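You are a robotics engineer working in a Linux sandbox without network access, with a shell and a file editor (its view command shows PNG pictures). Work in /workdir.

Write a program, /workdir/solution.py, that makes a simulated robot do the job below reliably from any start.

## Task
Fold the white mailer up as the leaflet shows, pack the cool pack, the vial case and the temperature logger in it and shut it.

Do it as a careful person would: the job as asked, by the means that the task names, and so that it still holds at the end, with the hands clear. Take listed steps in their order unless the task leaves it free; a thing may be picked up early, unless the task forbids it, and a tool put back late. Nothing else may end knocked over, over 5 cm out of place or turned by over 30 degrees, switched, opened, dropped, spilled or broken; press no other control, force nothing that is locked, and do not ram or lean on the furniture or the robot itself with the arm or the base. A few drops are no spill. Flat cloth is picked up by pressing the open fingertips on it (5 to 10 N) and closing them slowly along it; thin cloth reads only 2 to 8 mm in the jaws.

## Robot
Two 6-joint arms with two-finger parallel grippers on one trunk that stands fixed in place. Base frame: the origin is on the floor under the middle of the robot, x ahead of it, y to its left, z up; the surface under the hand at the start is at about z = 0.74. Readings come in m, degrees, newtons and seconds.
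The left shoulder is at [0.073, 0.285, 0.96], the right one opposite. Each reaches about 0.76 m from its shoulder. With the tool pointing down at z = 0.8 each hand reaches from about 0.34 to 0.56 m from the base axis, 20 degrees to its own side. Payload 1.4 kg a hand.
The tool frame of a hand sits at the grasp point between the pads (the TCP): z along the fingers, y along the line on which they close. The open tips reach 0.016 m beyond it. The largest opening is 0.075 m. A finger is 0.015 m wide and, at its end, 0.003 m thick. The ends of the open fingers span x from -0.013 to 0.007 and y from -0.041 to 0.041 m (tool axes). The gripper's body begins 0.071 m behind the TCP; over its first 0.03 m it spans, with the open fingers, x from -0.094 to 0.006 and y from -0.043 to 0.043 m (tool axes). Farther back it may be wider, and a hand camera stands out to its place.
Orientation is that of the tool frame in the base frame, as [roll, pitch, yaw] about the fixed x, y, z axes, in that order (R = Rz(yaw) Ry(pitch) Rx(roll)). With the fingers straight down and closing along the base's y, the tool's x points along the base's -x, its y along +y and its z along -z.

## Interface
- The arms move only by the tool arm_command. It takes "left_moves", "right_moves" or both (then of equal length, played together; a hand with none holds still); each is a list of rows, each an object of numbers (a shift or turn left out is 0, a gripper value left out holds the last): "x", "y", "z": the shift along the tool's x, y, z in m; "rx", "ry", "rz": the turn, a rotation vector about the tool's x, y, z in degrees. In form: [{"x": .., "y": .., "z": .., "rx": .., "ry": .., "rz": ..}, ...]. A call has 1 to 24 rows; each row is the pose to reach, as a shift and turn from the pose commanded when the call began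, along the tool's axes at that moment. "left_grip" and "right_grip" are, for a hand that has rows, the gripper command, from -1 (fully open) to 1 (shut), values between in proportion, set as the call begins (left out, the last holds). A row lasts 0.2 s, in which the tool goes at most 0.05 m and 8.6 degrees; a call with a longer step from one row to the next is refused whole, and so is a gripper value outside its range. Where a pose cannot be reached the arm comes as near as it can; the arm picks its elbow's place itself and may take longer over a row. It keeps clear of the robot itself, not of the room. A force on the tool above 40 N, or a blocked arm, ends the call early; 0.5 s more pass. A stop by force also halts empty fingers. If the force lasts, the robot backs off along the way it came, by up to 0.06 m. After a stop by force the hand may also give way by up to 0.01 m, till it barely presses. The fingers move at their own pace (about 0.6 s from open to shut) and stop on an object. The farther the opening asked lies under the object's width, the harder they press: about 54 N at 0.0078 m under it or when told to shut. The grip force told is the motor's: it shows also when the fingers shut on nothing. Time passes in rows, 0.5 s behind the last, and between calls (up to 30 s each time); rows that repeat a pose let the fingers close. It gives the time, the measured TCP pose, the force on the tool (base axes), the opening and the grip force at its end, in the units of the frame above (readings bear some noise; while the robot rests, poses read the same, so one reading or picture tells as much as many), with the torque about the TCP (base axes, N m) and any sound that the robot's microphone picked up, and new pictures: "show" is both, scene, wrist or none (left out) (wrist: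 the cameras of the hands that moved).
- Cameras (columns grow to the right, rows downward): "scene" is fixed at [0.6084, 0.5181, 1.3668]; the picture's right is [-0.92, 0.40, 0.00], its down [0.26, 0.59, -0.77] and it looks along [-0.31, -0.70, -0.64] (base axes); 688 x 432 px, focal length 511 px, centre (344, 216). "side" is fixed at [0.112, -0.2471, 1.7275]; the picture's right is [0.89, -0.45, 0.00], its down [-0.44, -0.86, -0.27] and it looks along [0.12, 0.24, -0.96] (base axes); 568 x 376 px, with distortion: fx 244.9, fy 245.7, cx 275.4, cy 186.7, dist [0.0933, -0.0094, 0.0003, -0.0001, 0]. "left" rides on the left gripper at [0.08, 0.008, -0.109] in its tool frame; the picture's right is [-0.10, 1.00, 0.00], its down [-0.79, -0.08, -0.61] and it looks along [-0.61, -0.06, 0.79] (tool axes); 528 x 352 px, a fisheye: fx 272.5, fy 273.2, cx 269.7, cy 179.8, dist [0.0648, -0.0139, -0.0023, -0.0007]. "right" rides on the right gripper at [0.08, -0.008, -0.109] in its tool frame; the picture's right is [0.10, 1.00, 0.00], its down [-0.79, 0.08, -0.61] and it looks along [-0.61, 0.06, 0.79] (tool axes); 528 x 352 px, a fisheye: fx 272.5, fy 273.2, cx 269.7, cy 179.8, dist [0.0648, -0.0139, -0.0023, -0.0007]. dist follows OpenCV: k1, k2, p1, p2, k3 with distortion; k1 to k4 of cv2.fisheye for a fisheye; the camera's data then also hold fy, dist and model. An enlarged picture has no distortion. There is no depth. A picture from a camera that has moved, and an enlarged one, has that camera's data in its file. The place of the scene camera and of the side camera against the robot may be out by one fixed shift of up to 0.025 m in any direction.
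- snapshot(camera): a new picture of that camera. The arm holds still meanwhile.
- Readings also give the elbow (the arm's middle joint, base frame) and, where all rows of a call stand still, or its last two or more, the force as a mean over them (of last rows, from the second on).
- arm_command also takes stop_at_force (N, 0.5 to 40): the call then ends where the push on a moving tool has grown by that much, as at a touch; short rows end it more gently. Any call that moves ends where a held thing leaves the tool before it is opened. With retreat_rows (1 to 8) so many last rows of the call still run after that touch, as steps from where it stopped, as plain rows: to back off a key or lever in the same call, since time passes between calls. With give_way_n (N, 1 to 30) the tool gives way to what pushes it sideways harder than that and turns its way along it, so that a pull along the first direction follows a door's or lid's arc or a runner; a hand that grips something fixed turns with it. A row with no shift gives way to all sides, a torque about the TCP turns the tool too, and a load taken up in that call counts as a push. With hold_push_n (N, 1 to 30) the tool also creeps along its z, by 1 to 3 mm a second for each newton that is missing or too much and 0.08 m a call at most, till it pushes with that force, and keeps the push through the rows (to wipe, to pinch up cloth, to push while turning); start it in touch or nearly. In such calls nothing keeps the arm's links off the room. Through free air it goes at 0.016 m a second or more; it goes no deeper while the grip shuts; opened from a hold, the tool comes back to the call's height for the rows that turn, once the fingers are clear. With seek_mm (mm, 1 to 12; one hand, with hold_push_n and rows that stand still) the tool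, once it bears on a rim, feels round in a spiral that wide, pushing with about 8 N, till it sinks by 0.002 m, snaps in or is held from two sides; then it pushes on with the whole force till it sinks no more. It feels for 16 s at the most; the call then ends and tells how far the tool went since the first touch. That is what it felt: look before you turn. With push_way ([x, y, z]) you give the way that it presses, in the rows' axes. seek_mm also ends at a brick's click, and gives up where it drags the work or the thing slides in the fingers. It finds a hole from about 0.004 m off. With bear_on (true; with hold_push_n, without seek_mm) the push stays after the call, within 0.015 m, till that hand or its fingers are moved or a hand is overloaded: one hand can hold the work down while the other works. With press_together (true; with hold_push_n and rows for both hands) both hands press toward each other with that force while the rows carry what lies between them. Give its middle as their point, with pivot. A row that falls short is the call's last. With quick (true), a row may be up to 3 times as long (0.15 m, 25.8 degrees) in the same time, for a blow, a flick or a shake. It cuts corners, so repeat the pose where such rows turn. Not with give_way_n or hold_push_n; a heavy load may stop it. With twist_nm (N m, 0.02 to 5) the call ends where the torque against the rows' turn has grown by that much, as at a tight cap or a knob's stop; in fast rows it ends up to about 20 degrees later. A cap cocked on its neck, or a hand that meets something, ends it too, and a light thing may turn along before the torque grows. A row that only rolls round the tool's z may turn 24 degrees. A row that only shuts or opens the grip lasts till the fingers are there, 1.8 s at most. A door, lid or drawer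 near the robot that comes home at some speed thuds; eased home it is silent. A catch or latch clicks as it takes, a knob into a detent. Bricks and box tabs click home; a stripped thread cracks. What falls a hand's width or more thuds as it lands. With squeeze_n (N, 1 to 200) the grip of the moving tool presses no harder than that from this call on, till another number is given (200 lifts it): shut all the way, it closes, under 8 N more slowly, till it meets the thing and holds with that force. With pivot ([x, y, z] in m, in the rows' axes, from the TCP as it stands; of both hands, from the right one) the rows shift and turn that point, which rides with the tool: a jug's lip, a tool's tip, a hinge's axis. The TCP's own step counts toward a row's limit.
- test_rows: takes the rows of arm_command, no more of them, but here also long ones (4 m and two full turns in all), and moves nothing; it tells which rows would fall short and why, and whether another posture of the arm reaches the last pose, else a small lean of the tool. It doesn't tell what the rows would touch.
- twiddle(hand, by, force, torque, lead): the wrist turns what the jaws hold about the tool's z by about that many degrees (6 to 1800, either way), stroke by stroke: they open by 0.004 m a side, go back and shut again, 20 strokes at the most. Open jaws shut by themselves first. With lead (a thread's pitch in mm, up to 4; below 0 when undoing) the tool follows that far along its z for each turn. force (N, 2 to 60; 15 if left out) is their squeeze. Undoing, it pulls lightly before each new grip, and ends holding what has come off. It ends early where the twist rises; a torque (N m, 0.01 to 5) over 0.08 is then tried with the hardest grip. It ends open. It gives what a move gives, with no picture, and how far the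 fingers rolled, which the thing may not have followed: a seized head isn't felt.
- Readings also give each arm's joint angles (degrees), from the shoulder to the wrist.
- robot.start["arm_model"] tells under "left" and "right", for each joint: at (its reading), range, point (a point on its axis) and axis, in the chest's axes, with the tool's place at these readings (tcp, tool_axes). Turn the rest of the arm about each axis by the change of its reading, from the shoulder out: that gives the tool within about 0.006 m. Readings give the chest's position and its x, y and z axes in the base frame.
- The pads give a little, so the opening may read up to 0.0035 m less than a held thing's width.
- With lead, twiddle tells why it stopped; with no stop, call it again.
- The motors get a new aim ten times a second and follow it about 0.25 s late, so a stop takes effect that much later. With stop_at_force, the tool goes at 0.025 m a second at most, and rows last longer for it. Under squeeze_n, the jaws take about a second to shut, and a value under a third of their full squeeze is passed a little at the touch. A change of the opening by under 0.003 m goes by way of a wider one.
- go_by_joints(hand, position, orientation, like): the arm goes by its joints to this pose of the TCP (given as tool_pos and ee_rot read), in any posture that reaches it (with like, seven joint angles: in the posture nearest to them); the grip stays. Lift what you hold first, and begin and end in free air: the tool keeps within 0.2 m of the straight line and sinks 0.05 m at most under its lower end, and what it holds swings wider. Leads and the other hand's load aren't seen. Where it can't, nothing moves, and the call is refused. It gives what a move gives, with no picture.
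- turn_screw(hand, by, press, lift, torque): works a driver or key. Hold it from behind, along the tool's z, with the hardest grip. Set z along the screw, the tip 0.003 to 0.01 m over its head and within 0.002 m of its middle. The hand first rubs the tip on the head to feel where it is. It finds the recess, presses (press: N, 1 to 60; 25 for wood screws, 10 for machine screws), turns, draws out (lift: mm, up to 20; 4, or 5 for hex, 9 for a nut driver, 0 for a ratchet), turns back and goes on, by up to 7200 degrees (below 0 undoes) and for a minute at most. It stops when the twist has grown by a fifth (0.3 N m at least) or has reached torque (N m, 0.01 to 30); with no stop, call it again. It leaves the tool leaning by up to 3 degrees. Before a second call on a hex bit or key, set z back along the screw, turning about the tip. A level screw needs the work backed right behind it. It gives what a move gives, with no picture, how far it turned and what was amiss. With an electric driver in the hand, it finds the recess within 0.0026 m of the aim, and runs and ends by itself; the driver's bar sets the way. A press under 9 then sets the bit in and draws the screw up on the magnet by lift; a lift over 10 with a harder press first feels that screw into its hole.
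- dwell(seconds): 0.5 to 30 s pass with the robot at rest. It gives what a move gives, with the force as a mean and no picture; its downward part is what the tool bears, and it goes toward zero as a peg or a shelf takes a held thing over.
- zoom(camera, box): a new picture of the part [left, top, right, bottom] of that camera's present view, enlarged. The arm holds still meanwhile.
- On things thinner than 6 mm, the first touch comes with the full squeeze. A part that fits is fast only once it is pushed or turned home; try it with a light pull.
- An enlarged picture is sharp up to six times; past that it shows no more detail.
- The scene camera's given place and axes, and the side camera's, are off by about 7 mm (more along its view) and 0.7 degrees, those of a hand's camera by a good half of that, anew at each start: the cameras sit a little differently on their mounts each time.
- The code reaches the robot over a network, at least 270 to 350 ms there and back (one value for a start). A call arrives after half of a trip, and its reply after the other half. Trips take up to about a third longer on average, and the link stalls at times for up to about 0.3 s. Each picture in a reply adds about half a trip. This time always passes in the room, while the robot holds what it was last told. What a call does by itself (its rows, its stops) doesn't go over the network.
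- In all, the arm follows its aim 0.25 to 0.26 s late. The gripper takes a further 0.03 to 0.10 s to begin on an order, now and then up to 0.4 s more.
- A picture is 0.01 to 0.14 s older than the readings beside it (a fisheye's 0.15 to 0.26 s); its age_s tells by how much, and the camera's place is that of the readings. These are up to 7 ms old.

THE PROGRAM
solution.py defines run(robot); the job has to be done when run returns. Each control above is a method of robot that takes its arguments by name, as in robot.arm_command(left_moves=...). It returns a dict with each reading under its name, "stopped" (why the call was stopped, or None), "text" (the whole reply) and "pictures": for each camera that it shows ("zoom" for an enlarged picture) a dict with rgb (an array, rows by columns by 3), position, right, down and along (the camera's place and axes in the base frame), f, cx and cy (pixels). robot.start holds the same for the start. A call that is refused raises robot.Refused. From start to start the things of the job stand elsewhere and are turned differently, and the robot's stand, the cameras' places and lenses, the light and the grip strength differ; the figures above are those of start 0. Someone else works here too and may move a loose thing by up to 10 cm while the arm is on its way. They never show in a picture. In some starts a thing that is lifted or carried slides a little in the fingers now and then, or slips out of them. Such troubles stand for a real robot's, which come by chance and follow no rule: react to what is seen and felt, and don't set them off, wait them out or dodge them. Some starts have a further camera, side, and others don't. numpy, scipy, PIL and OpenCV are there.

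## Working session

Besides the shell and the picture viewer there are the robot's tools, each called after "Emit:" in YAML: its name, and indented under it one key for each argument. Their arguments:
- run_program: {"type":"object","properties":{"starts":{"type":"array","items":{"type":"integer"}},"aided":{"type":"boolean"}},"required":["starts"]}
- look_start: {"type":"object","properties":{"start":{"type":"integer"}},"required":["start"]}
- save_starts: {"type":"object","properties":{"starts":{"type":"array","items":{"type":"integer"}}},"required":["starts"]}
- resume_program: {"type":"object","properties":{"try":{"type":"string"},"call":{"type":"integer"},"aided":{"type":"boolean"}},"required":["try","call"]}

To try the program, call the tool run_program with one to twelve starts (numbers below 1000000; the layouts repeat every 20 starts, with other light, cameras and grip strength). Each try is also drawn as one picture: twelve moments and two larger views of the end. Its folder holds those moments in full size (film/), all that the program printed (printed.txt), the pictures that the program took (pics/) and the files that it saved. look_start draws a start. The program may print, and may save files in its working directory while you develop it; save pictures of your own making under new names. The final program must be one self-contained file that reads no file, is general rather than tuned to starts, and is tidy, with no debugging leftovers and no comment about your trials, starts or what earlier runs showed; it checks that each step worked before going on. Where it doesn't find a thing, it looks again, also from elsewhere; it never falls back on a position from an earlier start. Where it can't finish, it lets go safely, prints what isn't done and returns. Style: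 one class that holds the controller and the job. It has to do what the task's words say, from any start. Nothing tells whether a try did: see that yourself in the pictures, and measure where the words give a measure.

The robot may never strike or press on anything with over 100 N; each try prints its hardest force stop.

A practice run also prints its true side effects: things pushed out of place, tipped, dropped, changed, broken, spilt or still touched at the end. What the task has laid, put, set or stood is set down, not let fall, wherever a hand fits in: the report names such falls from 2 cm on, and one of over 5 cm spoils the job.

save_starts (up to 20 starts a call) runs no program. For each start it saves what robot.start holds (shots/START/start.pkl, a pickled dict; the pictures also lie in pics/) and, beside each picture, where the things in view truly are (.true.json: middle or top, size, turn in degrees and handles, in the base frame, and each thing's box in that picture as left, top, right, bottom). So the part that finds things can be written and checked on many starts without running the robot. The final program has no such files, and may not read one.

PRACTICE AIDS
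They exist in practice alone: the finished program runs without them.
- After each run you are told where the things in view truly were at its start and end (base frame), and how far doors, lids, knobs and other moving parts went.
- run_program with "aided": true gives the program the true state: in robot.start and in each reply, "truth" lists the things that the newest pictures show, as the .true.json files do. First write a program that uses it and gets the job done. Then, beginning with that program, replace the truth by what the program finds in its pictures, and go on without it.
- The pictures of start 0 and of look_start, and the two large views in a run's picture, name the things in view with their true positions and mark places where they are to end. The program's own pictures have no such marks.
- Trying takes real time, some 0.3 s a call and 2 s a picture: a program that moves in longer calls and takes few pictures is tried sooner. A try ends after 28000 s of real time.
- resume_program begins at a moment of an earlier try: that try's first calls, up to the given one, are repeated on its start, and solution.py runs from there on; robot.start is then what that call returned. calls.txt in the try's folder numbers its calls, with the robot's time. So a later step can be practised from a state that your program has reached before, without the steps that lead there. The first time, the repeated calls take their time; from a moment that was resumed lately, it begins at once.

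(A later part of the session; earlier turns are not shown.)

```bash
cd /workdir; cat src/e_folds.py
```

```text
    # ------------------------------------------------------------ holding the mailer and pushing its flaps

    def bear(self, hand, way, width, over=55):
        """Comes down gently on a waypoint and takes up its push."""
        self.move(hand, self.shifted(hand, over * UP, way), width=width, squeeze_n=200)
        self.settle(hand, self.shifted(hand, 10 * UP, way))
        self.move(hand, self.shifted(hand, 0 * UP, way), step=7)
        self.move(hand, way, step=15, hold=1)

    def hold_flat(self, hand, u, v, width, out, force=20.0, front=0, over=55, forward=0, x=V):
        """Presses with the fingertips on card that lies on the table."""
        way = self.way(hand, (u, v, 1 + 6.5 * sin(out)), tilt(front, out), x, -force * UP)
        self.bear(hand, way._replace(point=way.point + forward * np.sign(-way.pose[0, 1]) * V), width, over)

    def gripping(self, hand, u, w, width, front, force=0.0):
        """The waypoint at which the jaws stand astride what is upright on the hand's side."""
        return self.straddling(hand, (90 - width / 2, w), 0, width, (0, -force), front=front, u=u)

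    def right_wall(self, hand, wall):
        """Takes a leaning wall by its ear and sets it all but upright."""
        sign, lean, goal = (1, 51, 90) if wall == "back" else (-1, 18, 87)

        def on_ear(angle, width, force=0.0, over=0.0):
            u, w = (51.5, 1.5) + 22 * ray(angle) + 28 * ray(angle + 90)
            return self.gripping(hand, sign * u, w + over, width, lean + sign * (angle - 90), force)

        start = self.angles[wall]
        beyond, force = (goal + 4, 7) if start < goal else (goal - 7, 0)
        self.move(hand, on_ear(start, 36, over=60), on_ear(start, 36), width=36, hold=1)
        self.move(hand, on_ear(start, 3), width=0, squeeze_n=12, hold=4)
        self.move(hand, on_ear(start, 3, force / 2), on_ear(beyond, 3, force), step=10, hold=1)
        self.move(hand, on_ear(goal if force else beyond + 4, 3))
        self.move(hand, self.arms[hand].way, width=36, squeeze_n=200, hold=2)
        self.move(hand, on_ear(goal, 36, over=50))

    def hold(self, hand):
        """Holds the mailer by the base, by both ears of this side, or by its finished wall."""
        if min(self.angles[f"{hand} {wall} ear"] for wall in WALLS) < EAR_ANGLE:
            self.move(hand, self.way(hand, (-30, 150, 150), tilt(18, 30), V), width=0)
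            self.hold_flat(hand, 18, 36, 0, 30, 16, front=18, over=95)
            return
        locked = self.is_locked(hand)
        for wall in WALLS:  # leaning out, a wall's ears bar the inner walls; leaning in, the front wall itself does
            if not locked and not 85 < self.angles[wall] < (90.3 if wall == "front" else 99):
                self.right_wall(hand, wall)
        u, w, thickness, lean = (-10, 38, 9.6, 30) if locked else (3, 12, 3, 28)
        self.move(hand, self.gripping(hand, u, 105, 40, lean), width=40)
        self.move(hand, self.gripping(hand, u, w, 40, lean), hold=1)
        self.move(hand, self.gripping(hand, u, w, thickness, lean), width=0, squeeze_n=30, hold=4)
        self.move(hand, self.gripping(hand, u, w, thickness, lean, 14), hold=1)

    def hold_top(self, hand):
        """Presses one fingertip on a finished side wall, just outside the path of the lid's wing."""
        self.move(hand, self.straddling(hand, (130, 110), 45, 24, front=0, u=-20), width=24)
        self.bear(hand, self.straddling(hand, (90, 62), 45, 24, (-1.5, -20), front=0, u=-20), 24, 18)

    def let_go(self, hand):
        if not self.arms[hand].way.force.any():
            return
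        self.move(hand, self.shifted(hand, 0 * UP))
        if self.opening(hand) > 1.5:
            self.move(hand, self.arms[hand].way, width=40, hold=2, squeeze_n=200)
        self.retire(hand, 100)

    def holding(self, action, hand):
        """One hand acts while the other holds the mailer."""
        self.move(hand, self.home(hand), width=0)
        self.hold(OTHER[hand])
        action(hand)
        self.let_go(OTHER[hand])

    def retire(self, hand, height=0):
        self.move(hand, *self.lifting(hand, height), self.home(hand))

    def pry(self, hand, crease, outward, length, x, squeeze, roll, pitch=0):
        """Lifts the edge of a flap that lies flat.

        One finger holds the card inside the crease, the other is shut on the cut edge, and the hand rolls
        about the first.
        """
        def stance(inset, angle, force=0.0, outer=0.0, width=OPEN):
            z = (outward * sin(angle) - UP * cos(angle)) * cos(pitch) - x * sin(pitch)
            spot = np.array([*crease, 3 + 6.5 * sin(pitch)]) + (length - inset) * outward
            way = self.way(hand, spot, z, x, -force * UP, finger=-outward, width=width)
            return way._replace(point=way.point * [1, 1 - 2 * outer, 1])  # the outer finger's share of the push

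        level = -2.3  # the outer fingertip lies on the table, lower than the inner one by the card's thickness
        self.move(OTHER[hand], self.home(OTHER[hand]))
        outer, harder = PRY_VARIANTS[self.attempt % len(PRY_VARIANTS)]
        self.bear(hand, stance(OPEN - 4, level, PRY_PUSH, outer), OPEN, 42)
        self.move(hand, stance(OPEN - 5, level, PRY_PUSH, outer, OPEN - 2), width=0, squeeze_n=squeeze + harder, hold=3)
        width = max(self.opening(hand), 60)
        self.move(hand, *(stance(width, angle, PRY_PUSH, -0.09, width)
                          for angle in np.linspace(level, roll, int(np.ceil((roll - level) / 8.2)) + 1)[1:]),
                  step=50, twist=8.5)
        self.move(hand, stance(width, roll, PRY_PUSH / 2, 0, width), stance(width, roll / 2, 3, 0, width),
                  width=OPEN, squeeze_n=200)
        self.move(hand, self.shifted(hand, 42 * UP, stance(OPEN - 4, 0)))

    def pushing(self, hand, fold, angle, force=0.0, gap=0.0, radius=None):
        """The waypoint at which the shut fingers bear on a flap that stands at this angle."""
        planned, front, out, _, dig, _ = course(fold, angle)
        radius = planned if radius is None else radius
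        along, normal = heading(fold, angle), heading(fold, angle + 90)
        fingers = FINGERS @ axes(tilt(front, out), fold.x).T
        touching = ((fingers @ along <= max(fold.length - radius, 1)) & (fingers[:, 2] <= fold.top - fold.crease[2]))
        tip = fold.crease + radius * along - (1.5 + gap + (fingers[touching] @ normal).max()) * normal
        tip[2] = max(tip[2], -fingers[:, 2].min())
        return self.way(hand, tip, tilt(front, out), fold.x, force * normal - (force > 0) * dig * along)

    def push_round(self, hand, fold, angle, goal, waypoint=None):
        """Pushes a flap round to an angle, harder wherever it lags behind the fingers' path."""
        waypoint = waypoint or self.pushing
        force, slipped = fold.force, 0.0
        for _ in range(25):
            aim = min(angle + course(fold, angle)[5], goal)
            way = waypoint(hand, fold, aim, force, radius=course(fold, aim)[0] + slipped)
            self.move(hand, way, step=12, hold=1)
            planned, reached = (complex(*(np.array([fold.flat, fold.raised]) @ (tip - fold.crease)))
                                for tip in (self.tip(hand, way.pose), self.tip(hand)))
            lag = np.angle(planned / reached)
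            angle = aim - np.degrees(lag)
            limit = course(fold, angle)[3]
            if angle > goal - fold.slack or (aim == goal and force >= limit):
                return
            behind = lag * abs(reached) / max(self.softness(hand, heading(fold, angle + 90)), 1.2)
            force = float(np.clip(force + (1.8 if angle > goal - 25 else 0.8) * behind, 0.5, limit))
            slipped += abs(reached) - abs(planned)
            slipped -= np.clip(slipped, -fold.slip, fold.slip)

    def ease_back(self, hand, fold, *angles):
        self.move(hand, *(self.pushing(hand, fold, angle) for angle in angles))

    # ------------------------------------------------------------ the front and back walls and their ears

    def pry_wing(self):
        self.pry("right", (170, 82.3), V, 50.2, -U, 9, 22, pitch=22)

    def pry_front(self):
        self.pry("right", (-51.5, 30), -U, 59, V, 11, 22)

    def pry_side(self, hand):
        self.pry(hand, (-25, 159), V, 57.5, -U, 10, 38)

    def raise_lid(self):
        """Shovels one finger in under the pried wing and swings lid and back wall up."""
        def shovel(angle, v, over=0.0, lift=0.0, push=0.0):
            along, normal = heading(BACK_WALL, angle), heading(BACK_WALL, angle + 90)
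            slant = turn(UP, np.radians(np.interp(angle, [15, 60, 104], [14, 0, -5])))  # spares room at both ends
            return self.way("right", 51.5 * U + 118 * along + over * normal + v * V, slant @ tilt(0, 64),
                            slant @ -along, lift * normal - push * V, finger=-normal, width=OPEN)

        lean = np.interp(self.place[0], [250, 340], [-8, 14])  # clear of the robot's plate and the table's edge
        self.hold_flat("left", -13 + lean / 4, 60, 40, 34, front=lean)
        height = np.clip(1.5 + 25 * sin(self.angles["right wing"]), 5, 9)  # a tip that rubs on the table would jam
        self.move("right", shovel(0, 150, 40), shovel(0, 146, 16), width=OPEN)
        self.settle("right", shovel(0, 143, height), UP, 1)
        self.move("right", self.shifted("right", 25 * self.box[:3, 1]), shovel(0, 85, height + 1, 0.3, 1),
                  shovel(0, 66, height + 2, 0.5, 2), shovel(15, 66, 0, 2, 1), step=9)
        self.move("right", *(shovel(angle, 66, 0, 2.5) for angle in (30, 45, 60, 75, 90, 104)), step=20)
        self.move("right", *(shovel(angle, 66) for angle in (90, 75, 60, 46)), shovel(46, 160))
        self.move("right", self.way("right", (60, 230, 140), tilt(0, 40), -U))
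        self.move("left", *self.lifting("left", 60))

    def fold_front(self):
        start = max(8, self.angles["front"] - 20)
        entry = self.pushing("right", FRONT_WALL, start, radius=69)
        self.move("right", self.shifted("right", 40 * UP, entry), width=0)
        self.hold_flat("left", 27, 45, 28, 42, 26, forward=10)
        self.move("right", entry, step=12, hold=1)
        self.move("right", self.pushing("right", FRONT_WALL, start, 0.3), step=10, hold=1)
        self.push_round("right", FRONT_WALL, start, 157)
        self.ease_back("right", FRONT_WALL, 145, 130, 110, 90, 70)
        self.move("right", self.way("right", (-100, 80, 110), tilt(33, 18), V), self.home("right"))
        self.move("left", *self.lifting("left", 70))

    def fold_back(self):
        start = np.clip(self.angles["back"] - 17, 25, 65)
        entry = self.pushing("right", BACK_WALL, start)
        aside = self.way("right", (51.5 + 100 * cos(start), 165, 100 * sin(start) - 6), tilt(14, 48), -U)
        self.move("left", self.way("left", (-40, 190, 120), tilt(0, 20), -U))
        self.hold_flat("left", -10, 148, OPEN, 28, 18, x=-V)
        self.move("right", self.way("right", (60, 220, 130), tilt(10, 40), -U), aside, entry, width=0)
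        self.push_round("right", BACK_WALL, start + 4, 161)
        self.ease_back("right", BACK_WALL, 145, 130, 110, 90, 70)
        self.move("right", self.shifted("right", -135 * self.box[:3, 1]), self.way("right", (20, 230, 130), tilt(0, 45), -U))
        self.move("left", *self.lifting("left", 40), self.way("left", (-40, 200, 130), tilt(0, 20), -U))

    def fold_ears(self, hand):
        """Folds both ears of one side in, far enough for them to spring back along the base's edge."""
        back, front = (self.angles[f"{hand} {wall} ear"] for wall in WALLS)
        if back < 35:
            start = min(back, -20) - 12
            entry = self.pushing(hand, BACK_EAR_START, start, gap=8)
            aside = self.shifted(hand, SIDE[hand] * 55 * self.box[:3, 1] + 12 * UP, entry)
            self.move(hand, self.way(hand, (40, 210, 100), tilt(0, 50), BACK_EAR_START.x), aside, entry)
            self.push_round(hand, BACK_EAR_START, start + 20, 102)
            self.ease_back(hand, BACK_EAR_START, 80, 55, 30)
            self.move(hand, self.way(hand, (25, 175, 45), tilt(10, 50), BACK_EAR_START.x))
        if back < EAR_ANGLE:
            self.move(hand, self.way(hand, (15, 200, 60), tilt(22, 45), V), self.way(hand, (45, 155, 28), tilt(22, 45), V),
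                      self.pushing(hand, BACK_EAR, 15, gap=3))
            self.push_round(hand, BACK_EAR, 40, 170)
            self.ease_back(hand, BACK_EAR, 140, 115, 90, 70)
            self.move(hand, *self.lifting(hand, 55))
        if front < EAR_ANGLE:
            entry = self.pushing(hand, FRONT_EAR, min(front - 22, 20), gap=5)
            self.move(hand, self.shifted(hand, 70 * UP, entry), entry)
            self.push_round(hand, FRONT_EAR, min(front - 7, 35), 168)
            self.ease_back(hand, FRONT_EAR, 140, 115, 90, 70)
        self.retire(hand, 65)

    # ------------------------------------------------------------ the side walls

    def straddling(self, hand, spot, out, width, force=(0, 0), front=40, u=18):
        """The waypoint at which the jaws open across a side wall, with the inner finger's pad at (v, w)."""
        z = np.array([sin(front), -sin(out) * cos(front), -cos(out) * cos(front)])
        tip = np.array(spot) + 6 * sin(front) * ray(90 - out)
        return self.way(hand, (u, *tip), z, -U, (0, *force), finger=-V, width=width)

    def raise_side(self, hand):
        """Shovels the shut fingers in under a side, raises it and opens the jaws on the way."""
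        def raising(angle, radius, out, width, force, front, u):
            return self.straddling(hand, (93.4, 1.5) + radius * ray(angle), out, width, force * ray(angle + 90), front, u)

        height = np.clip(30 * sin(self.side_angle(hand)), 4.5, 8)  # midway between the table and the lifted edge
        self.move(hand, self.straddling(hand, (236, 60), 50, 0, front=12, u=0))
        self.settle(hand, self.straddling(hand, (230, height), 58, 0, front=12, u=0), UP, 1.5)
        self.move(hand, self.shifted(hand, -24 * SIDE[hand] * self.box[:3, 1]), step=12)
        self.move(hand, raising(12, 108, 58, 0, 1, 12, 0), raising(30, 102, 52, 0, 1, 24, 5),
                  raising(40, 100, 46, 0, 1, 30, 10), step=20)
        self.move(hand, raising(55, 94, 44, 64, 1, 36, 10), width=64, hold=2)
        self.move(hand, raising(65, 80, 42, 64, 1, 40, 14), raising(78, 72, 42, 64, 1, 40, 18), step=20)
        self.settle(hand, raising(90, 74, 42, 64, 2, 40, 18), UP, 2.5)

    def right_side(self, hand):
        """Cages the upper edge of a half-rolled side that has sprung back, and sets it upright."""
        def caging(angle, force=0.0):
            out = np.interp(angle, [50, 90], [50, 38])
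            pad = (93.4, 1.5) + 48 * ray(angle) + 1.5 * ray(angle - 90)
            return self.straddling(hand, pad - 36 * ray(-out), out, 36, force * ray(angle + 90),
                                   np.interp(angle, [50, 90], [28, 40]))

        angles = np.linspace(min(self.angles[hand + " wall"], 80) - 8, 92, 4)
        first = caging(angles[0])
        self.move(hand, self.shifted(hand, -50 * first.pose[:3, 2], first), width=36)
        self.move(hand, first, *(caging(angle, 2) for angle in angles[1:]), step=14, hold=1)

    def fold_side(self, hand):
        """Raises a side wall, rolls its inner wall over the ears and works the tab into its slot."""
        self.clicked = False
        if self.side_angle(hand) - self.angles[hand + " wall"] < 55:
            self.raise_side(hand)
            rolling = ROLLING
        else:
            self.right_side(hand)
            rolling = ROLLING[3:]
        for top, radius, out, force, drag in rolling:
            along, normal, width = ray(110 + top), ray(200 + top), self.arms[hand].width
            spot = WALL_TOP + 6.6 * ray(90 + top) + radius * along - 1.5 * normal
            self.move(hand, self.straddling(hand, spot, out, width, force * normal + drag * along), step=12, hold=1)
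        for angle, radius, out, width, force in ((205, 38, 24, 50, 2.5), (215, 40, 16, 44, 2.5), (230, 44, 6, 40, 2)):
            normal = ray(angle + 90)
            spot = (WALL_TOP + 6.6 * ray(45 + angle / 2) + radius * ray(angle)
                    - (1.5 + 3 * max(0, sin(angle + out))) * normal)
            self.move(hand, self.straddling(hand, spot, out, width, force * normal - (3, 0)),
                      width=width, step=12, hold=1, squeeze_n=25)
        self.move(hand, self.straddling(hand, (73, 18), 0, 22, (-1, 0)), self.straddling(hand, (85.3, 20), 7, 9.6),
                  width=0, step=20, hold=4)
        self.move(hand, self.straddling(hand, (85.3, 19), 0, 9.6), step=12, hold=2)
        self.let_go(OTHER[hand])
        self.latch(hand)

    def latch(self, hand):
        """Rolls the hand that pinches a side wall inward, which draws the inner wall down until its tab clicks."""
        for out, force, squeeze in LATCHING:
            if not self.clicked:
                self.move(hand, self.straddling(hand, (85.3, 19), out, 9.6, (0, -force)), width=0, step=12, hold=2,
                          squeeze_n=squeeze)
        self.move(hand, self.straddling(hand, (85.3, 19), 0, 9.6), step=12, hold=1)
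        if self.clicked:  # the next look checks that the wall stays up
            self.angles.update({f"{hand} {part}": angle for part, angle in LOCKED_SIDE.items()})
            self.move(hand, self.arms[hand].way, width=max(35, self.opening(hand) + 20), hold=2, squeeze_n=200)
            self.retire(hand, 70)
        else:  # the side springs open, and would hang in jaws that aren't wide open
            self.move(hand, self.straddling(hand, (62, 35), 15, OPEN), self.straddling(hand, (58, 62), 42, OPEN),
                      self.straddling(hand, (102, 112), 42, OPEN), self.home(hand), width=OPEN, step=15, squeeze_n=200)

    # ------------------------------------------------------------ packing

    def pack(self, name):
        if name not in self.items:
            self.seek_item(name)
        hand = self.hand_for(name)
        grasp = self.pick(hand, name, packing_grasps(name))
        if grasp is None:
            self.park(name, distances([apply(self.box, grid([-100, 130], [-160, 160], [0]))]))
            return
        entry, slot, roll = SLOTS[name]

        def over(u, v, height, roll):
            place = pose((u, v, 3 + height + grasp.width / 2 * abs(sin(roll))), turn(U, np.radians(roll)))
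            return Way(self.box @ place @ pose(NO_PUSH, turn(UP, np.radians(grasp.yaw))) @ grasp.tool, NO_PUSH, FINGERTIP)

        self.move(hand, self.shifted(hand, 60 * UP), self.way(hand, (-25, 250, 90), tilt(PACKING_LEAN), -U),
                  over(-15, entry, 85, 0), over(-4, entry, 70, roll), step=25)
        self.settle(hand, over(0, entry, 30, roll))
        if entry != slot:
            self.move(hand, over(2, entry, 4, roll), step=12)
        self.set_down(over(3, slot, 0, roll), grasp.width + 8, 85 * UP - 12 * self.box[:3, 0], 3 if entry != slot else 12)
        del self.items[name]

    # ------------------------------------------------------------ the lid

    def fold_wing(self, hand):
        """Pushes a wing round with the front finger and pinches it flat against the upright lid."""
        def pad(forward, v, width, force=NO_PUSH):
            return self.way(hand, wing.crease + forward * wing.raised + v * V, (sin(10), -sin(68), -cos(68)), -UP,
                            force, finger=-U, width=width)

        def waypoint(_, fold, angle, force, radius):
            lean = np.interp(angle, [70, 115], [6, 0])  # the lid gives way until the wing is upright
            v, forward = radius * ray(angle) - np.interp(angle, [0, 90], [4.5, 1.5]) * ray(angle + 90)
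            return pad(lean + forward, v, 50, force * heading(fold, angle + 90))

        wing = WING._replace(crease=np.insert(lid_point(89 + self.angles["lid"], 89, 48), 1, 82.3))
        outside = self.way(hand, (20, 200, 170), (0.2, -1, -0.8), V - UP)
        self.move(hand, outside, pad(-30, 100, 50), pad(-30, 39, 50), width=50)
        self.push_round(hand, wing, 0, 120, waypoint)
        self.move(hand, pad(30, -28, 42, -2 * V), pad(8, -38, 11), width=11, step=8, hold=3)
        self.move(hand, pad(8, -38, 11), width=60, hold=2)
        self.move(hand, pad(50, -5, 60), pad(50, 100, 60), outside, self.home(hand))

    def fold_tuck(self, hand):
        """Clamps the tuck flap from the side and rolls it forward over the lid's edge."""
        def clamp(angle, back=0.0, off=0.0):
            along = np.insert(ray(86 + angle), 1, 0)
            z = -unit(V + along)
            return self.way(hand, np.insert(lid_point(86 - back, 86), 1, 36) + 24 * along - off * z, z, V)

        # The lid is leant back at the end, since the wrist can't roll farther.
        rolled = {angle: clamp(angle, 22 * max(0, angle - 45) / 35) for angle in (15, 30, 45, 52, 60, 75, 80)}
        back = 86 - self.angles["back"] - self.angles["lid"]
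        start = self.angles["tuck"] - back
        self.move(hand, self.way(hand, (0, 220, 220), (0.3, -1, -1), V), clamp(start, back, 60), width=60)
        self.move(hand, clamp(start, back), hold=1)
        self.move(hand, clamp(start, back), width=0, hold=4, squeeze_n=40)
        self.move(hand, *(rolled[angle] for angle in (15, 30, 45, 60, 75, 80) if angle > start), hold=1)
        self.move(hand, *(rolled[angle] for angle in (75, 60, 52)))
        self.move(hand, clamp(52, 3), width=40, hold=2, squeeze_n=200)
        self.move(hand, clamp(52, 3, 70), self.home(hand))

    def shut_lid(self, hand):
        """Swings the lid down with the tuck flap caged between the fingers, so that it goes in behind the wall."""
        def jaws(spot, lean, width, force=(0, 0), finger=-U, v=-8):
            z = (sin(lean) * cos(18), -sin(18), -cos(lean) * cos(18))
            u, w = spot + 6 * sin(18) * ray(90 + lean)
            return self.way(hand, (u, v, w), z, V, (force[0], 0, force[1]), finger=finger, width=width)

        holder = OTHER[hand]
        self.hold_top(holder)
        start, bent = self.angles["back"] + self.angles["lid"], self.angles["tuck"]
        rest = 89 + self.angles["lid"], bent + 2
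        first, lean, width, _ = tuck_push(start, bent, 40, False, rest)
        self.move(hand, jaws(np.array([-20, 215]), 10, width, v=120),
                  jaws(first + 20 * ray(start + bent - 70), lean + 6, width, v=10), width=width)
        trim = np.zeros(2)
        for lid, tuck, radius, caged in SHUTTING:
            if tuck < bent:
                continue
            spot, lean, width, force = tuck_push(max(lid, start + 1), tuck, radius, caged, rest)
            self.move(hand, jaws(spot, lean, width, force + trim), width=width, step=12, hold=1)
            lag = self.tip(hand, self.arms[hand].way.pose) - self.tip(hand)
            trim = np.clip(trim + lag[[0, 2]] * (0.16, 0.22), -3, 3)
            if apart(self.measured(holder), self.arms[holder].way.pose)[0] > 20:
                raise RuntimeError("the holding hand has slipped")
        for lid, lean, width, force in PRESSING:
            normal = ray(lid - 90)
            self.move(hand, jaws(lid_point(lid, 90, 62) + 1.5 * normal, lean, width, -force * normal, finger=U),
                      width=width, step=14, hold=1)
        self.retire(hand, 60)
        self.retire(holder, 50)
```

```bash
cd /workdir; cat src/d_items.py src/b_course.py
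```

```text
    # ------------------------------------------------------------ carrying the things

    def reachable(self, hand, tool):
        """Whether the hand can take this pose clear of the robot's plate, the table, the leaflet and the mailer."""
        balls, radius = apply(tool, HAND_BALLS[:, :3]), HAND_BALLS[:, 3]
        to_plate = np.linalg.norm(balls - np.clip(balls, *PLATFORM), axis=1) - 14
        to_leaflet = (self.far - balls[:, 0]) * cos(LEAFLET_LEAN) + (balls[:, 2] - TABLE) * sin(LEAFLET_LEAN)
        to_left = np.maximum(self.left + 20 - balls[:, 1], np.where(balls[:, 0] < self.far - 200, 99, 0))
        if (np.min([to_plate, to_leaflet, to_left, balls[:, 2] - TABLE - 10], 0) - radius).min() < 14:
            return False
        if self.angles["back"] > 60 and self.attempt < 4:  # brushing the soft lid is the last resort
            balls = unapply(self.box, balls)
            if min((np.linalg.norm(balls - np.clip(balls, *block), axis=1) - radius).min() for block in ERECTED) < 6:
                return False
        arm = self.arms[hand]
        joints, miss = solve_joints(arm, tool, arm.rest)
        return miss < 1 and spare_turn(arm, joints) > 4 and joints[2] > 0.62

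    def workable(self, hand, tool):
        return all(self.reachable(hand, shifted) for shifted in (tool, hovering(tool)))

    def can_take(self, hand, name, grasp):
        """Whether the hand can take this grasp, and there is room for its fingers."""
        tool = on_table(self.items[name]) @ grasp.tool
        fingers = apply(tool, grid([-12, 5], np.array([-1, 1]) * (grasp.opening / 2 + 4), [14]))
        crowded = any((np.abs(unapply(on_table(place), fingers))[:, :2] < ITEMS[other].size[:2] / 2 + 2).all(1).any()
                      for other, place in self.items.items() if other != name and other not in self.packed)
        return not crowded and self.workable(hand, tool)

    def choose_grasp(self, hand, name, grasps):
        return next((grasp for grasp in grasps if self.can_take(hand, name, grasp)), None)

    def travel(self, hand, tool):
        """Takes the open hand over the table to a pose, and looks from there."""
        goal, now = Way(tool, NO_PUSH, FINGERTIP), self.arms[hand].way
        path = [self.shifted(hand, max(0, TABLE + HOVER - now.pose[2, 3]) * UP), goal]
        joints, _ = solve_joints(self.arms[hand], tool, self.arms[hand].rest)
        if self.angles["back"] > 60:
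            path.insert(1, self.beside_lid(hand))
        elif abs(joints[5] - self.arms[hand].joints[5]) > 2.4:  # the short way round would pass the wrist's stop
            path.insert(1, self.way(hand, (380, 300, 110), tilt(15, 0), -U, frame=WORLD))
        return self.take_views({hand: path})[0]

    def sight_near(self, view, name):
        """Notes the thing's place from a close picture and tells how far that is from where it was thought."""
        before = self.items[name]
        sightings = [(np.linalg.norm(s.place[:2] - before[:2]), s) for saturation in (115, 80, 45)  # glare pales it
                     for s in sight_item(view, ITEMS[name], saturation) if saturation > 100 or s.distance < 250]
        distance, seen = min(sightings, key=lambda pair: pair[0] + 10 * pair[1].miss, default=(np.inf, None))
        if distance < 200:
            self.items[name] = np.array([*seen.place[:2], before[2] + (seen.place[2] - before[2] + 90) % 180 - 90])
        return distance

    def seek_item(self, name):
        """Looks for a thing all over the table, from more places if it isn't seen at first."""
        self.items.pop(name, None)
        for stops in (SURVEY[:1], SURVEY[1:4], SEARCH):
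            self.clear_hands()
            self.find_items(self.tour(stops), [name])
            if name in self.items:
                return
        raise RuntimeError(f"the {name} can't be found")

    def hand_for(self, name):
        return "left" if self.items[name][1] > 0 else "right"

    def step_aside(self, hand):
        self.move(hand, *self.detour(hand), self.way(hand, (340, 280, 160), -UP, -U, frame=WORLD))

    def pick(self, hand, name, grasps):
        """Looks at the thing from close by and lifts it. Gives the grasp, or None if none suits."""
        for _ in range(5):
            self.step_aside(OTHER[hand])
            grasp = self.choose_grasp(hand, name, grasps)
            if grasp is None:
                return None
            hover = hovering(on_table(self.items[name]) @ grasp.tool)
            moved = self.sight_near(self.travel(hand, hover), name)
            if moved > 200:
                self.seek_item(name)
            grasp = self.choose_grasp(hand, name, grasps) if moved < 25 else None
            if grasp is None or apart(hover, on_table(self.items[name]) @ grasp.tool)[1] > 25:
                continue
            way = Way(on_table(self.items[name]) @ grasp.tool, NO_PUSH, FINGERTIP)
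            self.move(hand, self.shifted(hand, 28 * UP, way), width=grasp.opening, hold=1)
            self.move(hand, way, step=12, hold=1)
            self.move(hand, way, width=0, hold=5, squeeze_n=ITEM_SQUEEZE)
            self.load = hand, name, grasp
            if self.has_load():
                self.move(hand, self.shifted(hand, CARRY * UP), step=15)
                return grasp
            self.release(hand, OPEN)
        raise RuntimeError(f"the {name} can't be gripped")

    def has_load(self):
        hand, _, grasp = self.load
        return abs(self.opening(hand) - grasp.width - 2) < 8

    def release(self, hand, width, leaving=HOVER * UP):
        self.load = None
        self.move(hand, self.shifted(hand, 0 * UP), width=width, hold=3, squeeze_n=200)
        self.move(hand, self.shifted(hand, leaving), step=25)

    def set_down(self, way, width, leaving=HOVER * UP, over=12):
        hand, name, _ = self.load
        if not self.has_load():
            raise RuntimeError(f"the {name} has slipped out of the fingers")
        self.move(hand, self.shifted(hand, over * UP, way), step=20)
        self.move(hand, way._replace(force=-2 * UP), step=8, hold=1)
        self.release(hand, width, leaving)

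    def put_back(self):
        """Returns a thing to where it lay, or notes that it is lost."""
        hand, name, grasp = self.load
        if not self.has_load():
            self.load = None
            del self.items[name]
            return
        way = Way(on_table(self.items[name]) @ grasp.tool, NO_PUSH, FINGERTIP)
        height = 88 if self.angles["front"] > 60 else CARRY
        rise = way.pose[2, 3] + height - self.arms[hand].way.pose[2, 3]
        self.move(hand, self.shifted(hand, rise * UP), *self.detour(hand, way.pose), self.shifted(hand, height * UP, way),
                  step=25)
        self.set_down(way, grasp.opening)

    def work_area(self, goal):
        """For each spot of the map, how far it is from what the blank and the hands will sweep over."""
        outline = np.vstack([panel.outline for panel in PANELS.values()])
        outline, last = np.c_[outline, np.zeros(len(outline))], np.array([WORK_X + 10, goal[1], 0])
        return distances([np.vstack([apply(on_table(place), outline) for place in np.linspace(*ends, 8)])
                          for ends in ((self.place, goal), (goal + (-10, 15, 4), last + (0, 15, 4)),
                                       (goal - (10, 15, 4), last - (0, 15, 4)))]
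                         + [apply(on_table(goal), grid([130, 265], [-260, 0], [0])),
                            apply(on_table(last), grid([-65, 90], [-360, 360], [0]))])

    def parking_places(self, hand, name, area):
        """Free places beside the work, the handiest first."""
        spots = grid(MAP_X, MAP_Y)[((area > 50) & (self.room > 48)).ravel()]
        for other, place in self.items.items():
            if other != name and other not in self.packed:
                spots = spots[np.linalg.norm(spots - place[:2], axis=1) > 100]
        cost = (np.linalg.norm(spots - (450, 400 * SIDE[hand]), axis=1)
                + 0.5 * np.linalg.norm(spots - self.items[name][:2], axis=1))
        spots = spots[np.argsort(cost)]
        spots = spots[np.sort(np.unique(spots // 25, axis=0, return_index=True)[1])[:60]]
        outward = np.degrees(np.arctan2(*(spots - self.arms[hand].points[0, :2]).T[::-1]))
        places = [np.array([*spot, yaw + twist]) for spot, yaw in zip(spots, outward) for twist in (0, 180, 30, 210, -30, 150)]
        return [place for place in places if margin(name, place, area) > 13]

    def plan_parking(self, name, places):
        """A grasp and a place to carry the thing to, where possible one from which it can be packed."""
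        hand = self.hand_for(name)
        grasps = list(itertools.islice((g for g in any_grasps(name) if self.can_take(hand, name, g)), 0, 48, 4))
        handy = (place for place in places
                 if any(self.workable(hand, on_table(place) @ grasp.tool) for grasp in packing_grasps(name)))
        return next(((grasp, place) for place in itertools.chain(handy, places) for grasp in grasps
                     if self.workable(hand, on_table(place) @ grasp.tool)), None) if grasps else None

    def park(self, name, area):
        """Takes a thing to a free place outside an area."""
        hand = self.hand_for(name)
        places = self.parking_places(hand, name, area)
        if not places:
            raise RuntimeError(f"there is no free place for the {name}")
        plan = self.plan_parking(name, places)
        if plan is None or self.attempt % 4 == 3:
            self.drag(hand, name, places)
        elif self.pick(hand, name, [plan[0]]):
            grasp, place = plan
            way = Way(on_table(place) @ grasp.tool, NO_PUSH, FINGERTIP)
            self.move(hand, self.shifted(hand, CARRY * UP, way), step=25)
            self.items[name] = place
            self.set_down(way, grasp.opening)
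        if self.sight_near(self.take_views({hand: [self.arms[hand].way]})[0], name) > 200:
            self.seek_item(name)

    def drag(self, hand, name, places):
        """Presses on a thing that can't be gripped where it lies, and draws it some way toward one of these places."""
        def on_top(z, x, shift=NO_PUSH):
            spot = np.array([*self.items[name][:2], ITEMS[name].size[2] + 2]) + shift
            return self.way(hand, spot * [1, SIDE[hand], 1], z, x, -DRAG_PUSH * UP, frame=WORLD)

        pulls = [unit([*(place - self.items[name])[:2] + 0.01, 0]) for place in places]
        others = [place[:2] - self.items[name][:2] for other, place in self.items.items() if other != name]
        pull = next((pull for pull in pulls if all(np.linalg.norm(to - DRAG * pull[:2]) > 80 for to in others)), pulls[0])
        stances = ((tilt(front, out), x) for front in (0, -20, 20, -35, 35) for out in (0, 20, -20) for x in (-U, V, -V))
        z, x = next(((z, x) for z, x in stances if all(self.workable(hand, on_top(z, x, shift).pose)
                                                       for shift in (NO_PUSH, DRAG * pull))), (None, None))
        if z is None:
            raise RuntimeError(f"there is no way to move the {name}")
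        self.step_aside(OTHER[hand])
        if self.sight_near(self.travel(hand, hovering(on_top(z, x).pose)), name) < 25:
            self.bear(hand, on_top(z, x), 0, 35)
            self.move(hand, on_top(z, x, DRAG * pull), step=10, hold=1)
            self.move(hand, *self.lifting(hand, HOVER))
            self.items[name][:2] += DRAG * pull[:2]

    def clear_hands(self):
        """Sets down what is carried, lets go, backs both hands off along their fingers and lifts them."""
        def try_to(action, *arguments, **options):
            try:
                action(*arguments, **options)
            except (RuntimeError, self.robot.Refused) as trouble:
                print("While letting go:", trouble)

        if self.load:
            try_to(self.put_back)
        self.load = None
        busy = [hand for hand, arm in self.arms.items() if arm.way.pose[2, 3] < TABLE + 100 or arm.width < OPEN]
        for hand in busy:
            try_to(self.move, hand, Way(self.measured(hand), NO_PUSH, FINGERTIP), hold=2, squeeze_n=200,
                   width=min(OPEN, self.opening(hand) + 20))
        for hand in busy:
            fingers = self.arms[hand].way.pose[:3, 2]
            try_to(self.move, hand, self.shifted(hand, 50 * UP - 30 * fingers + 8 * SIDE[hand] * V))

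    def make_room(self, goal):
        """Moves the things that lie where the blank and the hands will be."""
        area = self.work_area(goal)
        for _ in range(14):
            for name in set(ITEMS) - set(self.items):
                self.seek_item(name)
            names = [name for name in ITEMS if margin(name, self.items[name], area) < 4]
            if not names:
                return
            try:
                names.sort(key=lambda name: -abs(self.items[name][1]))
                self.park(names[self.attempt // 2 % len(names)], area)
            except (RuntimeError, self.robot.Refused) as trouble:
                print("Trying again:", trouble)
                self.attempt += 1
                self.clear_hands()
        raise RuntimeError("the things can't be moved out of the way")

    # ------------------------------------------------------------ sliding the mailer

    def slide(self, goal):
        """Slides the mailer toward a place. Each hand presses on the card, or grips its side wall if that's finished."""
        start, box = self.place.copy(), self.box
        shift = np.array([*(goal[:2] - start[:2]), np.clip((goal[2] - start[2] + 180) % 360 - 180, -40, 40)])
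        gripping = [hand for hand in HANDS if self.is_locked(hand)]

        def touching(hand, share, height, force):
            moved, side = on_table(start + share * shift), SIDE[hand]
            if hand in gripping:
                way = self.gripping(hand, -10, 38 + 1.3 * height, 9.6, 30)
                return Way(moved @ np.linalg.inv(box) @ way.pose, 0.4 * force, way.point)
            walled = max(self.angles[wall] for wall in WALLS) > 60
            spot = (0, 135 * side) if walled else 82 * ray(90 * side - start[2] - shift[2] / 2)
            point = (apply(moved, (*spot, 6 + height)) - TABLE * UP) * [1, side, 1]
            return self.way(hand, point, tilt(np.interp(point[0], [240, 330], [0, 16]), 34), V, force, frame=WORLD)

        def together(*steps):
            return {hand: [touching(hand, *step) for step in steps] for hand in HANDS}

        wide, push = {hand: 40 * (hand in gripping) for hand in HANDS}, -SLIDE_PUSH * UP
        self.play(together((0, 50, NO_PUSH)), wide, squeeze_n=200)
        self.play(together((0, 12, NO_PUSH)), hold=1)
        self.play(together((0, 0, NO_PUSH), (0, 0, push)), step=7, hold=1)
        if gripping:
            self.play(together((0, 0, push)), dict.fromkeys(HANDS, 0), hold=4, squeeze_n=30)
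        paths = together(*((share, 0, push) for share in (0, 0.25, 0.5, 0.75, 1)))
        for hand, path in paths.items():
            pull = path[-1].pose[:3, 3] - path[0].pose[:3, 3]
            pull *= 0.5 * abs(path[0].force[2]) / max(np.linalg.norm(pull), 6)
            paths[hand] = [way._replace(force=way.force + pull) for way in path]
        self.play(paths, step=11, hold=1)
        rest = {hand: Way(self.measured(hand), NO_PUSH, FINGERTIP) for hand in HANDS}
        if gripping:
            self.play({hand: [rest[hand]] for hand in HANDS}, wide, hold=3, squeeze_n=200)
        self.play({hand: [rest[hand], self.shifted(hand, 55 * UP, rest[hand])] for hand in HANDS})
        self.place = start + shift

    def station(self, behind=0, before=0, farthest=WORK_X):
        """The place for a step that needs so much room behind the base's middle and so much table before it."""
        return np.array([max(min(farthest, self.far - behind), self.near + before), min(0, self.left - 445), 0])

    def bring_to(self, goal):
        """Slides the mailer until it lies at the goal, unless a leaning side or lid leaves nothing to hold it by."""
        for count in range(7):
            self.place[2] = (self.place[2] + 180) % 360 - 180
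            leaning = self.angles["lid"] > 20 or any(15 < self.angles[hand + " wall"] < 80 for hand in HANDS)
            slack = np.array([10, 20, 4]) * (1.6 if count > 3 or all(map(self.is_locked, HANDS)) else 1)
            if leaning or (np.abs(self.place - goal) < slack).all():
                return
            self.slide(goal)
            self.look()
        raise RuntimeError("the mailer doesn't slide into place")


# ---------------------------------------------------------------- the courses of the folds

# A flap is pushed round a point of its crease, from `flat` through `raised`, by fingers whose x axis is near x.
# They touch it within its length and under its top, begin with `force` and end within `slack` of the goal. They
# follow a slip along the flap beyond `slip`. A row of the course gives for an angle the fingertips' distance from
# the crease, the hand's lean (as for tilt), the hardest push, a push toward the crease, and the next stride.
Fold = namedtuple("Fold", "crease flat raised x length top force slack slip course")
FRONT_WALL = Fold(np.array([-51.5, 28, 1.5]), -U, UP, V, 59, 99, 4.5, 2, 4,
                  [(20, 57, 30, 18, 8, 1.5, 20), (45, 57, 32, 18, 8, 0, 20), (80, 47, 33, 18, 8, 0, 20),
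                   (130, 47, 33, 18, 8, 0, 20), (140, 47, 33, 18, 28, 0, 20)])
BACK_WALL = Fold(np.array([51.5, 50, 1.5]), U, UP, -U, 211, 6, 2, 1.5, 99,
                 [(40, 105, 16, 58, 3, 0.7, 20), (90, 85, 0, 58, 3.5, 0, 18), (105, 70, 0, 58, 5, 0, 15),
                  (130, 52, 3, 26, 8, -0.5, 10), (140, 50, 5, 20, 28, -1.5, 9)])
BACK_EAR_START = Fold(np.array([51.5, 90, 18]), V, -U, 0.1 * V - U, 48, 48, 1.2, 5, 99,
                      [(30, 37, 0, 54, 4, 0, 35), (100, 37, 18, 54, 4, 0, 35)])
BACK_EAR = Fold(np.array([51.5, 90, 22]), V, -U, V, 48, 48, 1, 3, 99,
                [(35, 37, 22, 45, 3, 0, 35), (100, 37, 30, 33, 3, 0, 35)])
FRONT_EAR = Fold(np.array([-51.5, 90, 16]), V, U, V, 48, 48, 1.2, 3, 99,
                 [(0, 38, 18, 32, 4, 0, 35), (50, 38, 16, 39, 4, 0, 35), (120, 38, 0, 40, 3, 0, 35)])
WING = Fold(None, V, -U, -UP, 50, 999, 2.8, 8, 99, [(0, 39, 0, 68, 5, 0, 22)])
PRY_PUSH = 22.0
PRY_VARIANTS = ((0.42, 3), (0.3, 0), (0.42, 6), (0.18, 0))  # the outer finger's share of the push, and extra squeeze
EAR_ANGLE = 72
WALL_TOP = np.array([93.4, 60.5])  # v and w of an upright side wall's upper crease
# Rolling a side over: the top strip's angle, the finger's distance from it, the hand's lean, the push and the drag.
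# A push close to the narrow strip folds that strip; one farther out would fold the inner wall alone.
ROLLING = ((20, 8, 42, 7, 0), (40, 8, 42, 7, 1), (60, 10, 42, 6, 2), (80, 12, 38, 6, 3), (95, 14, 32, 6, 3.5),
           (105, 16, 25, 6, 3.5))
# Latching it: the hand's lean, the push and the squeeze.
LATCHING = ((-8, 4, 14), (-15, 6, 14), (-21, 9, 14), (-25, 12, 14))
LOCKED_SIDE = {"wall": 89.5, "top": 86.0, "inner": 94.0, "front ear": 89.5, "back ear": 89.5}
# Where each thing is lowered (v), where it is slid to, and the hand's roll that keeps the fingers off the side wall.
SLOTS = {"cool pack": (38, 38, 7), "vial case": (-18, -4, 0), "temperature logger": (-52, -52, -8)}
# Shutting the lid: its angle from flat, the tuck flap's angle, the front finger's distance from the flap's crease,
# and whether the rear finger bears on the lid's back. Once the flap is bent enough, the hand turns with the lid.
SHUTTING = ((86, 55, 40, False), (95, 64, 40, False), (105, 73, 40, False), (115, 80, 39, False), (123, 86, 38, False),
            (130, 93, 36, True), (136, 103, 34, True), (141, 111, 32, True), (144, 114, 31.5, True),
            (148, 114, 31.5, True), (152, 114, 31.5, True), (157, 114, 31.5, True))
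# Pressing it home with the rear finger: the lid's angle, the hand's lean, the jaws' width and the push.
PRESSING = ((161, 20, 47, 4.5), (166, 11, 55, 4.5), (171, 4, 64, 5), (180, 4, 72, 7), (180, 4, 72, 12))


def course(fold, angle):
    angles, *columns = np.transpose(fold.course)
    return [np.interp(angle, angles, column) for column in columns]


def heading(fold, angle):
    return fold.flat * cos(angle) + fold.raised * sin(angle)


def lid_point(lid, back, distance=99.6):
    """The u and w of a point on the lid, by the lid's and the back wall's angles from flat."""
    return (51.5, 1.5) + 59 * ray(back) + distance * ray(lid)


def tuck_push(lid, tuck, radius, caged, rest):
    """The front finger's place, the hand's lean, the jaws' width and the push that hold lid and flap at these angles.

    The creases are slack at the angles in `rest`.
    """
    back = np.interp(lid, [86, 95], [85, 90])
    hinge, edge = lid_point(lid, back, 0), lid_point(lid, back)
    outside, width = ray(lid + tuck - 90), 41 if caged else 50
    spot = edge + radius * ray(lid + tuck) + 1.5 * outside
    depth = 1.5 - (spot - hinge) @ ray(lid - 90)
    lean = max(9, lid - 90 - np.degrees(np.arccos(depth / width)) + (0 if caged else 6))
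    moments = np.clip([3.3 * (tuck - rest[1]), 12 * (lid - rest[0])], 0, [160, 170])  # N mm
    push = np.linalg.solve([(spot - pivot)[::-1] * (-1, 1) for pivot in (edge, hinge)], moments)
    front = moments[0] / radius
    rear = (moments[1] - front * (radius + 99.6 * cos(tuck))) / ((spot + width * ray(lean) - hinge) @ ray(lid))
    return spot, lean, width, -front * outside - rear * ray(lid - 90) if caged and rear > 0 else push
```

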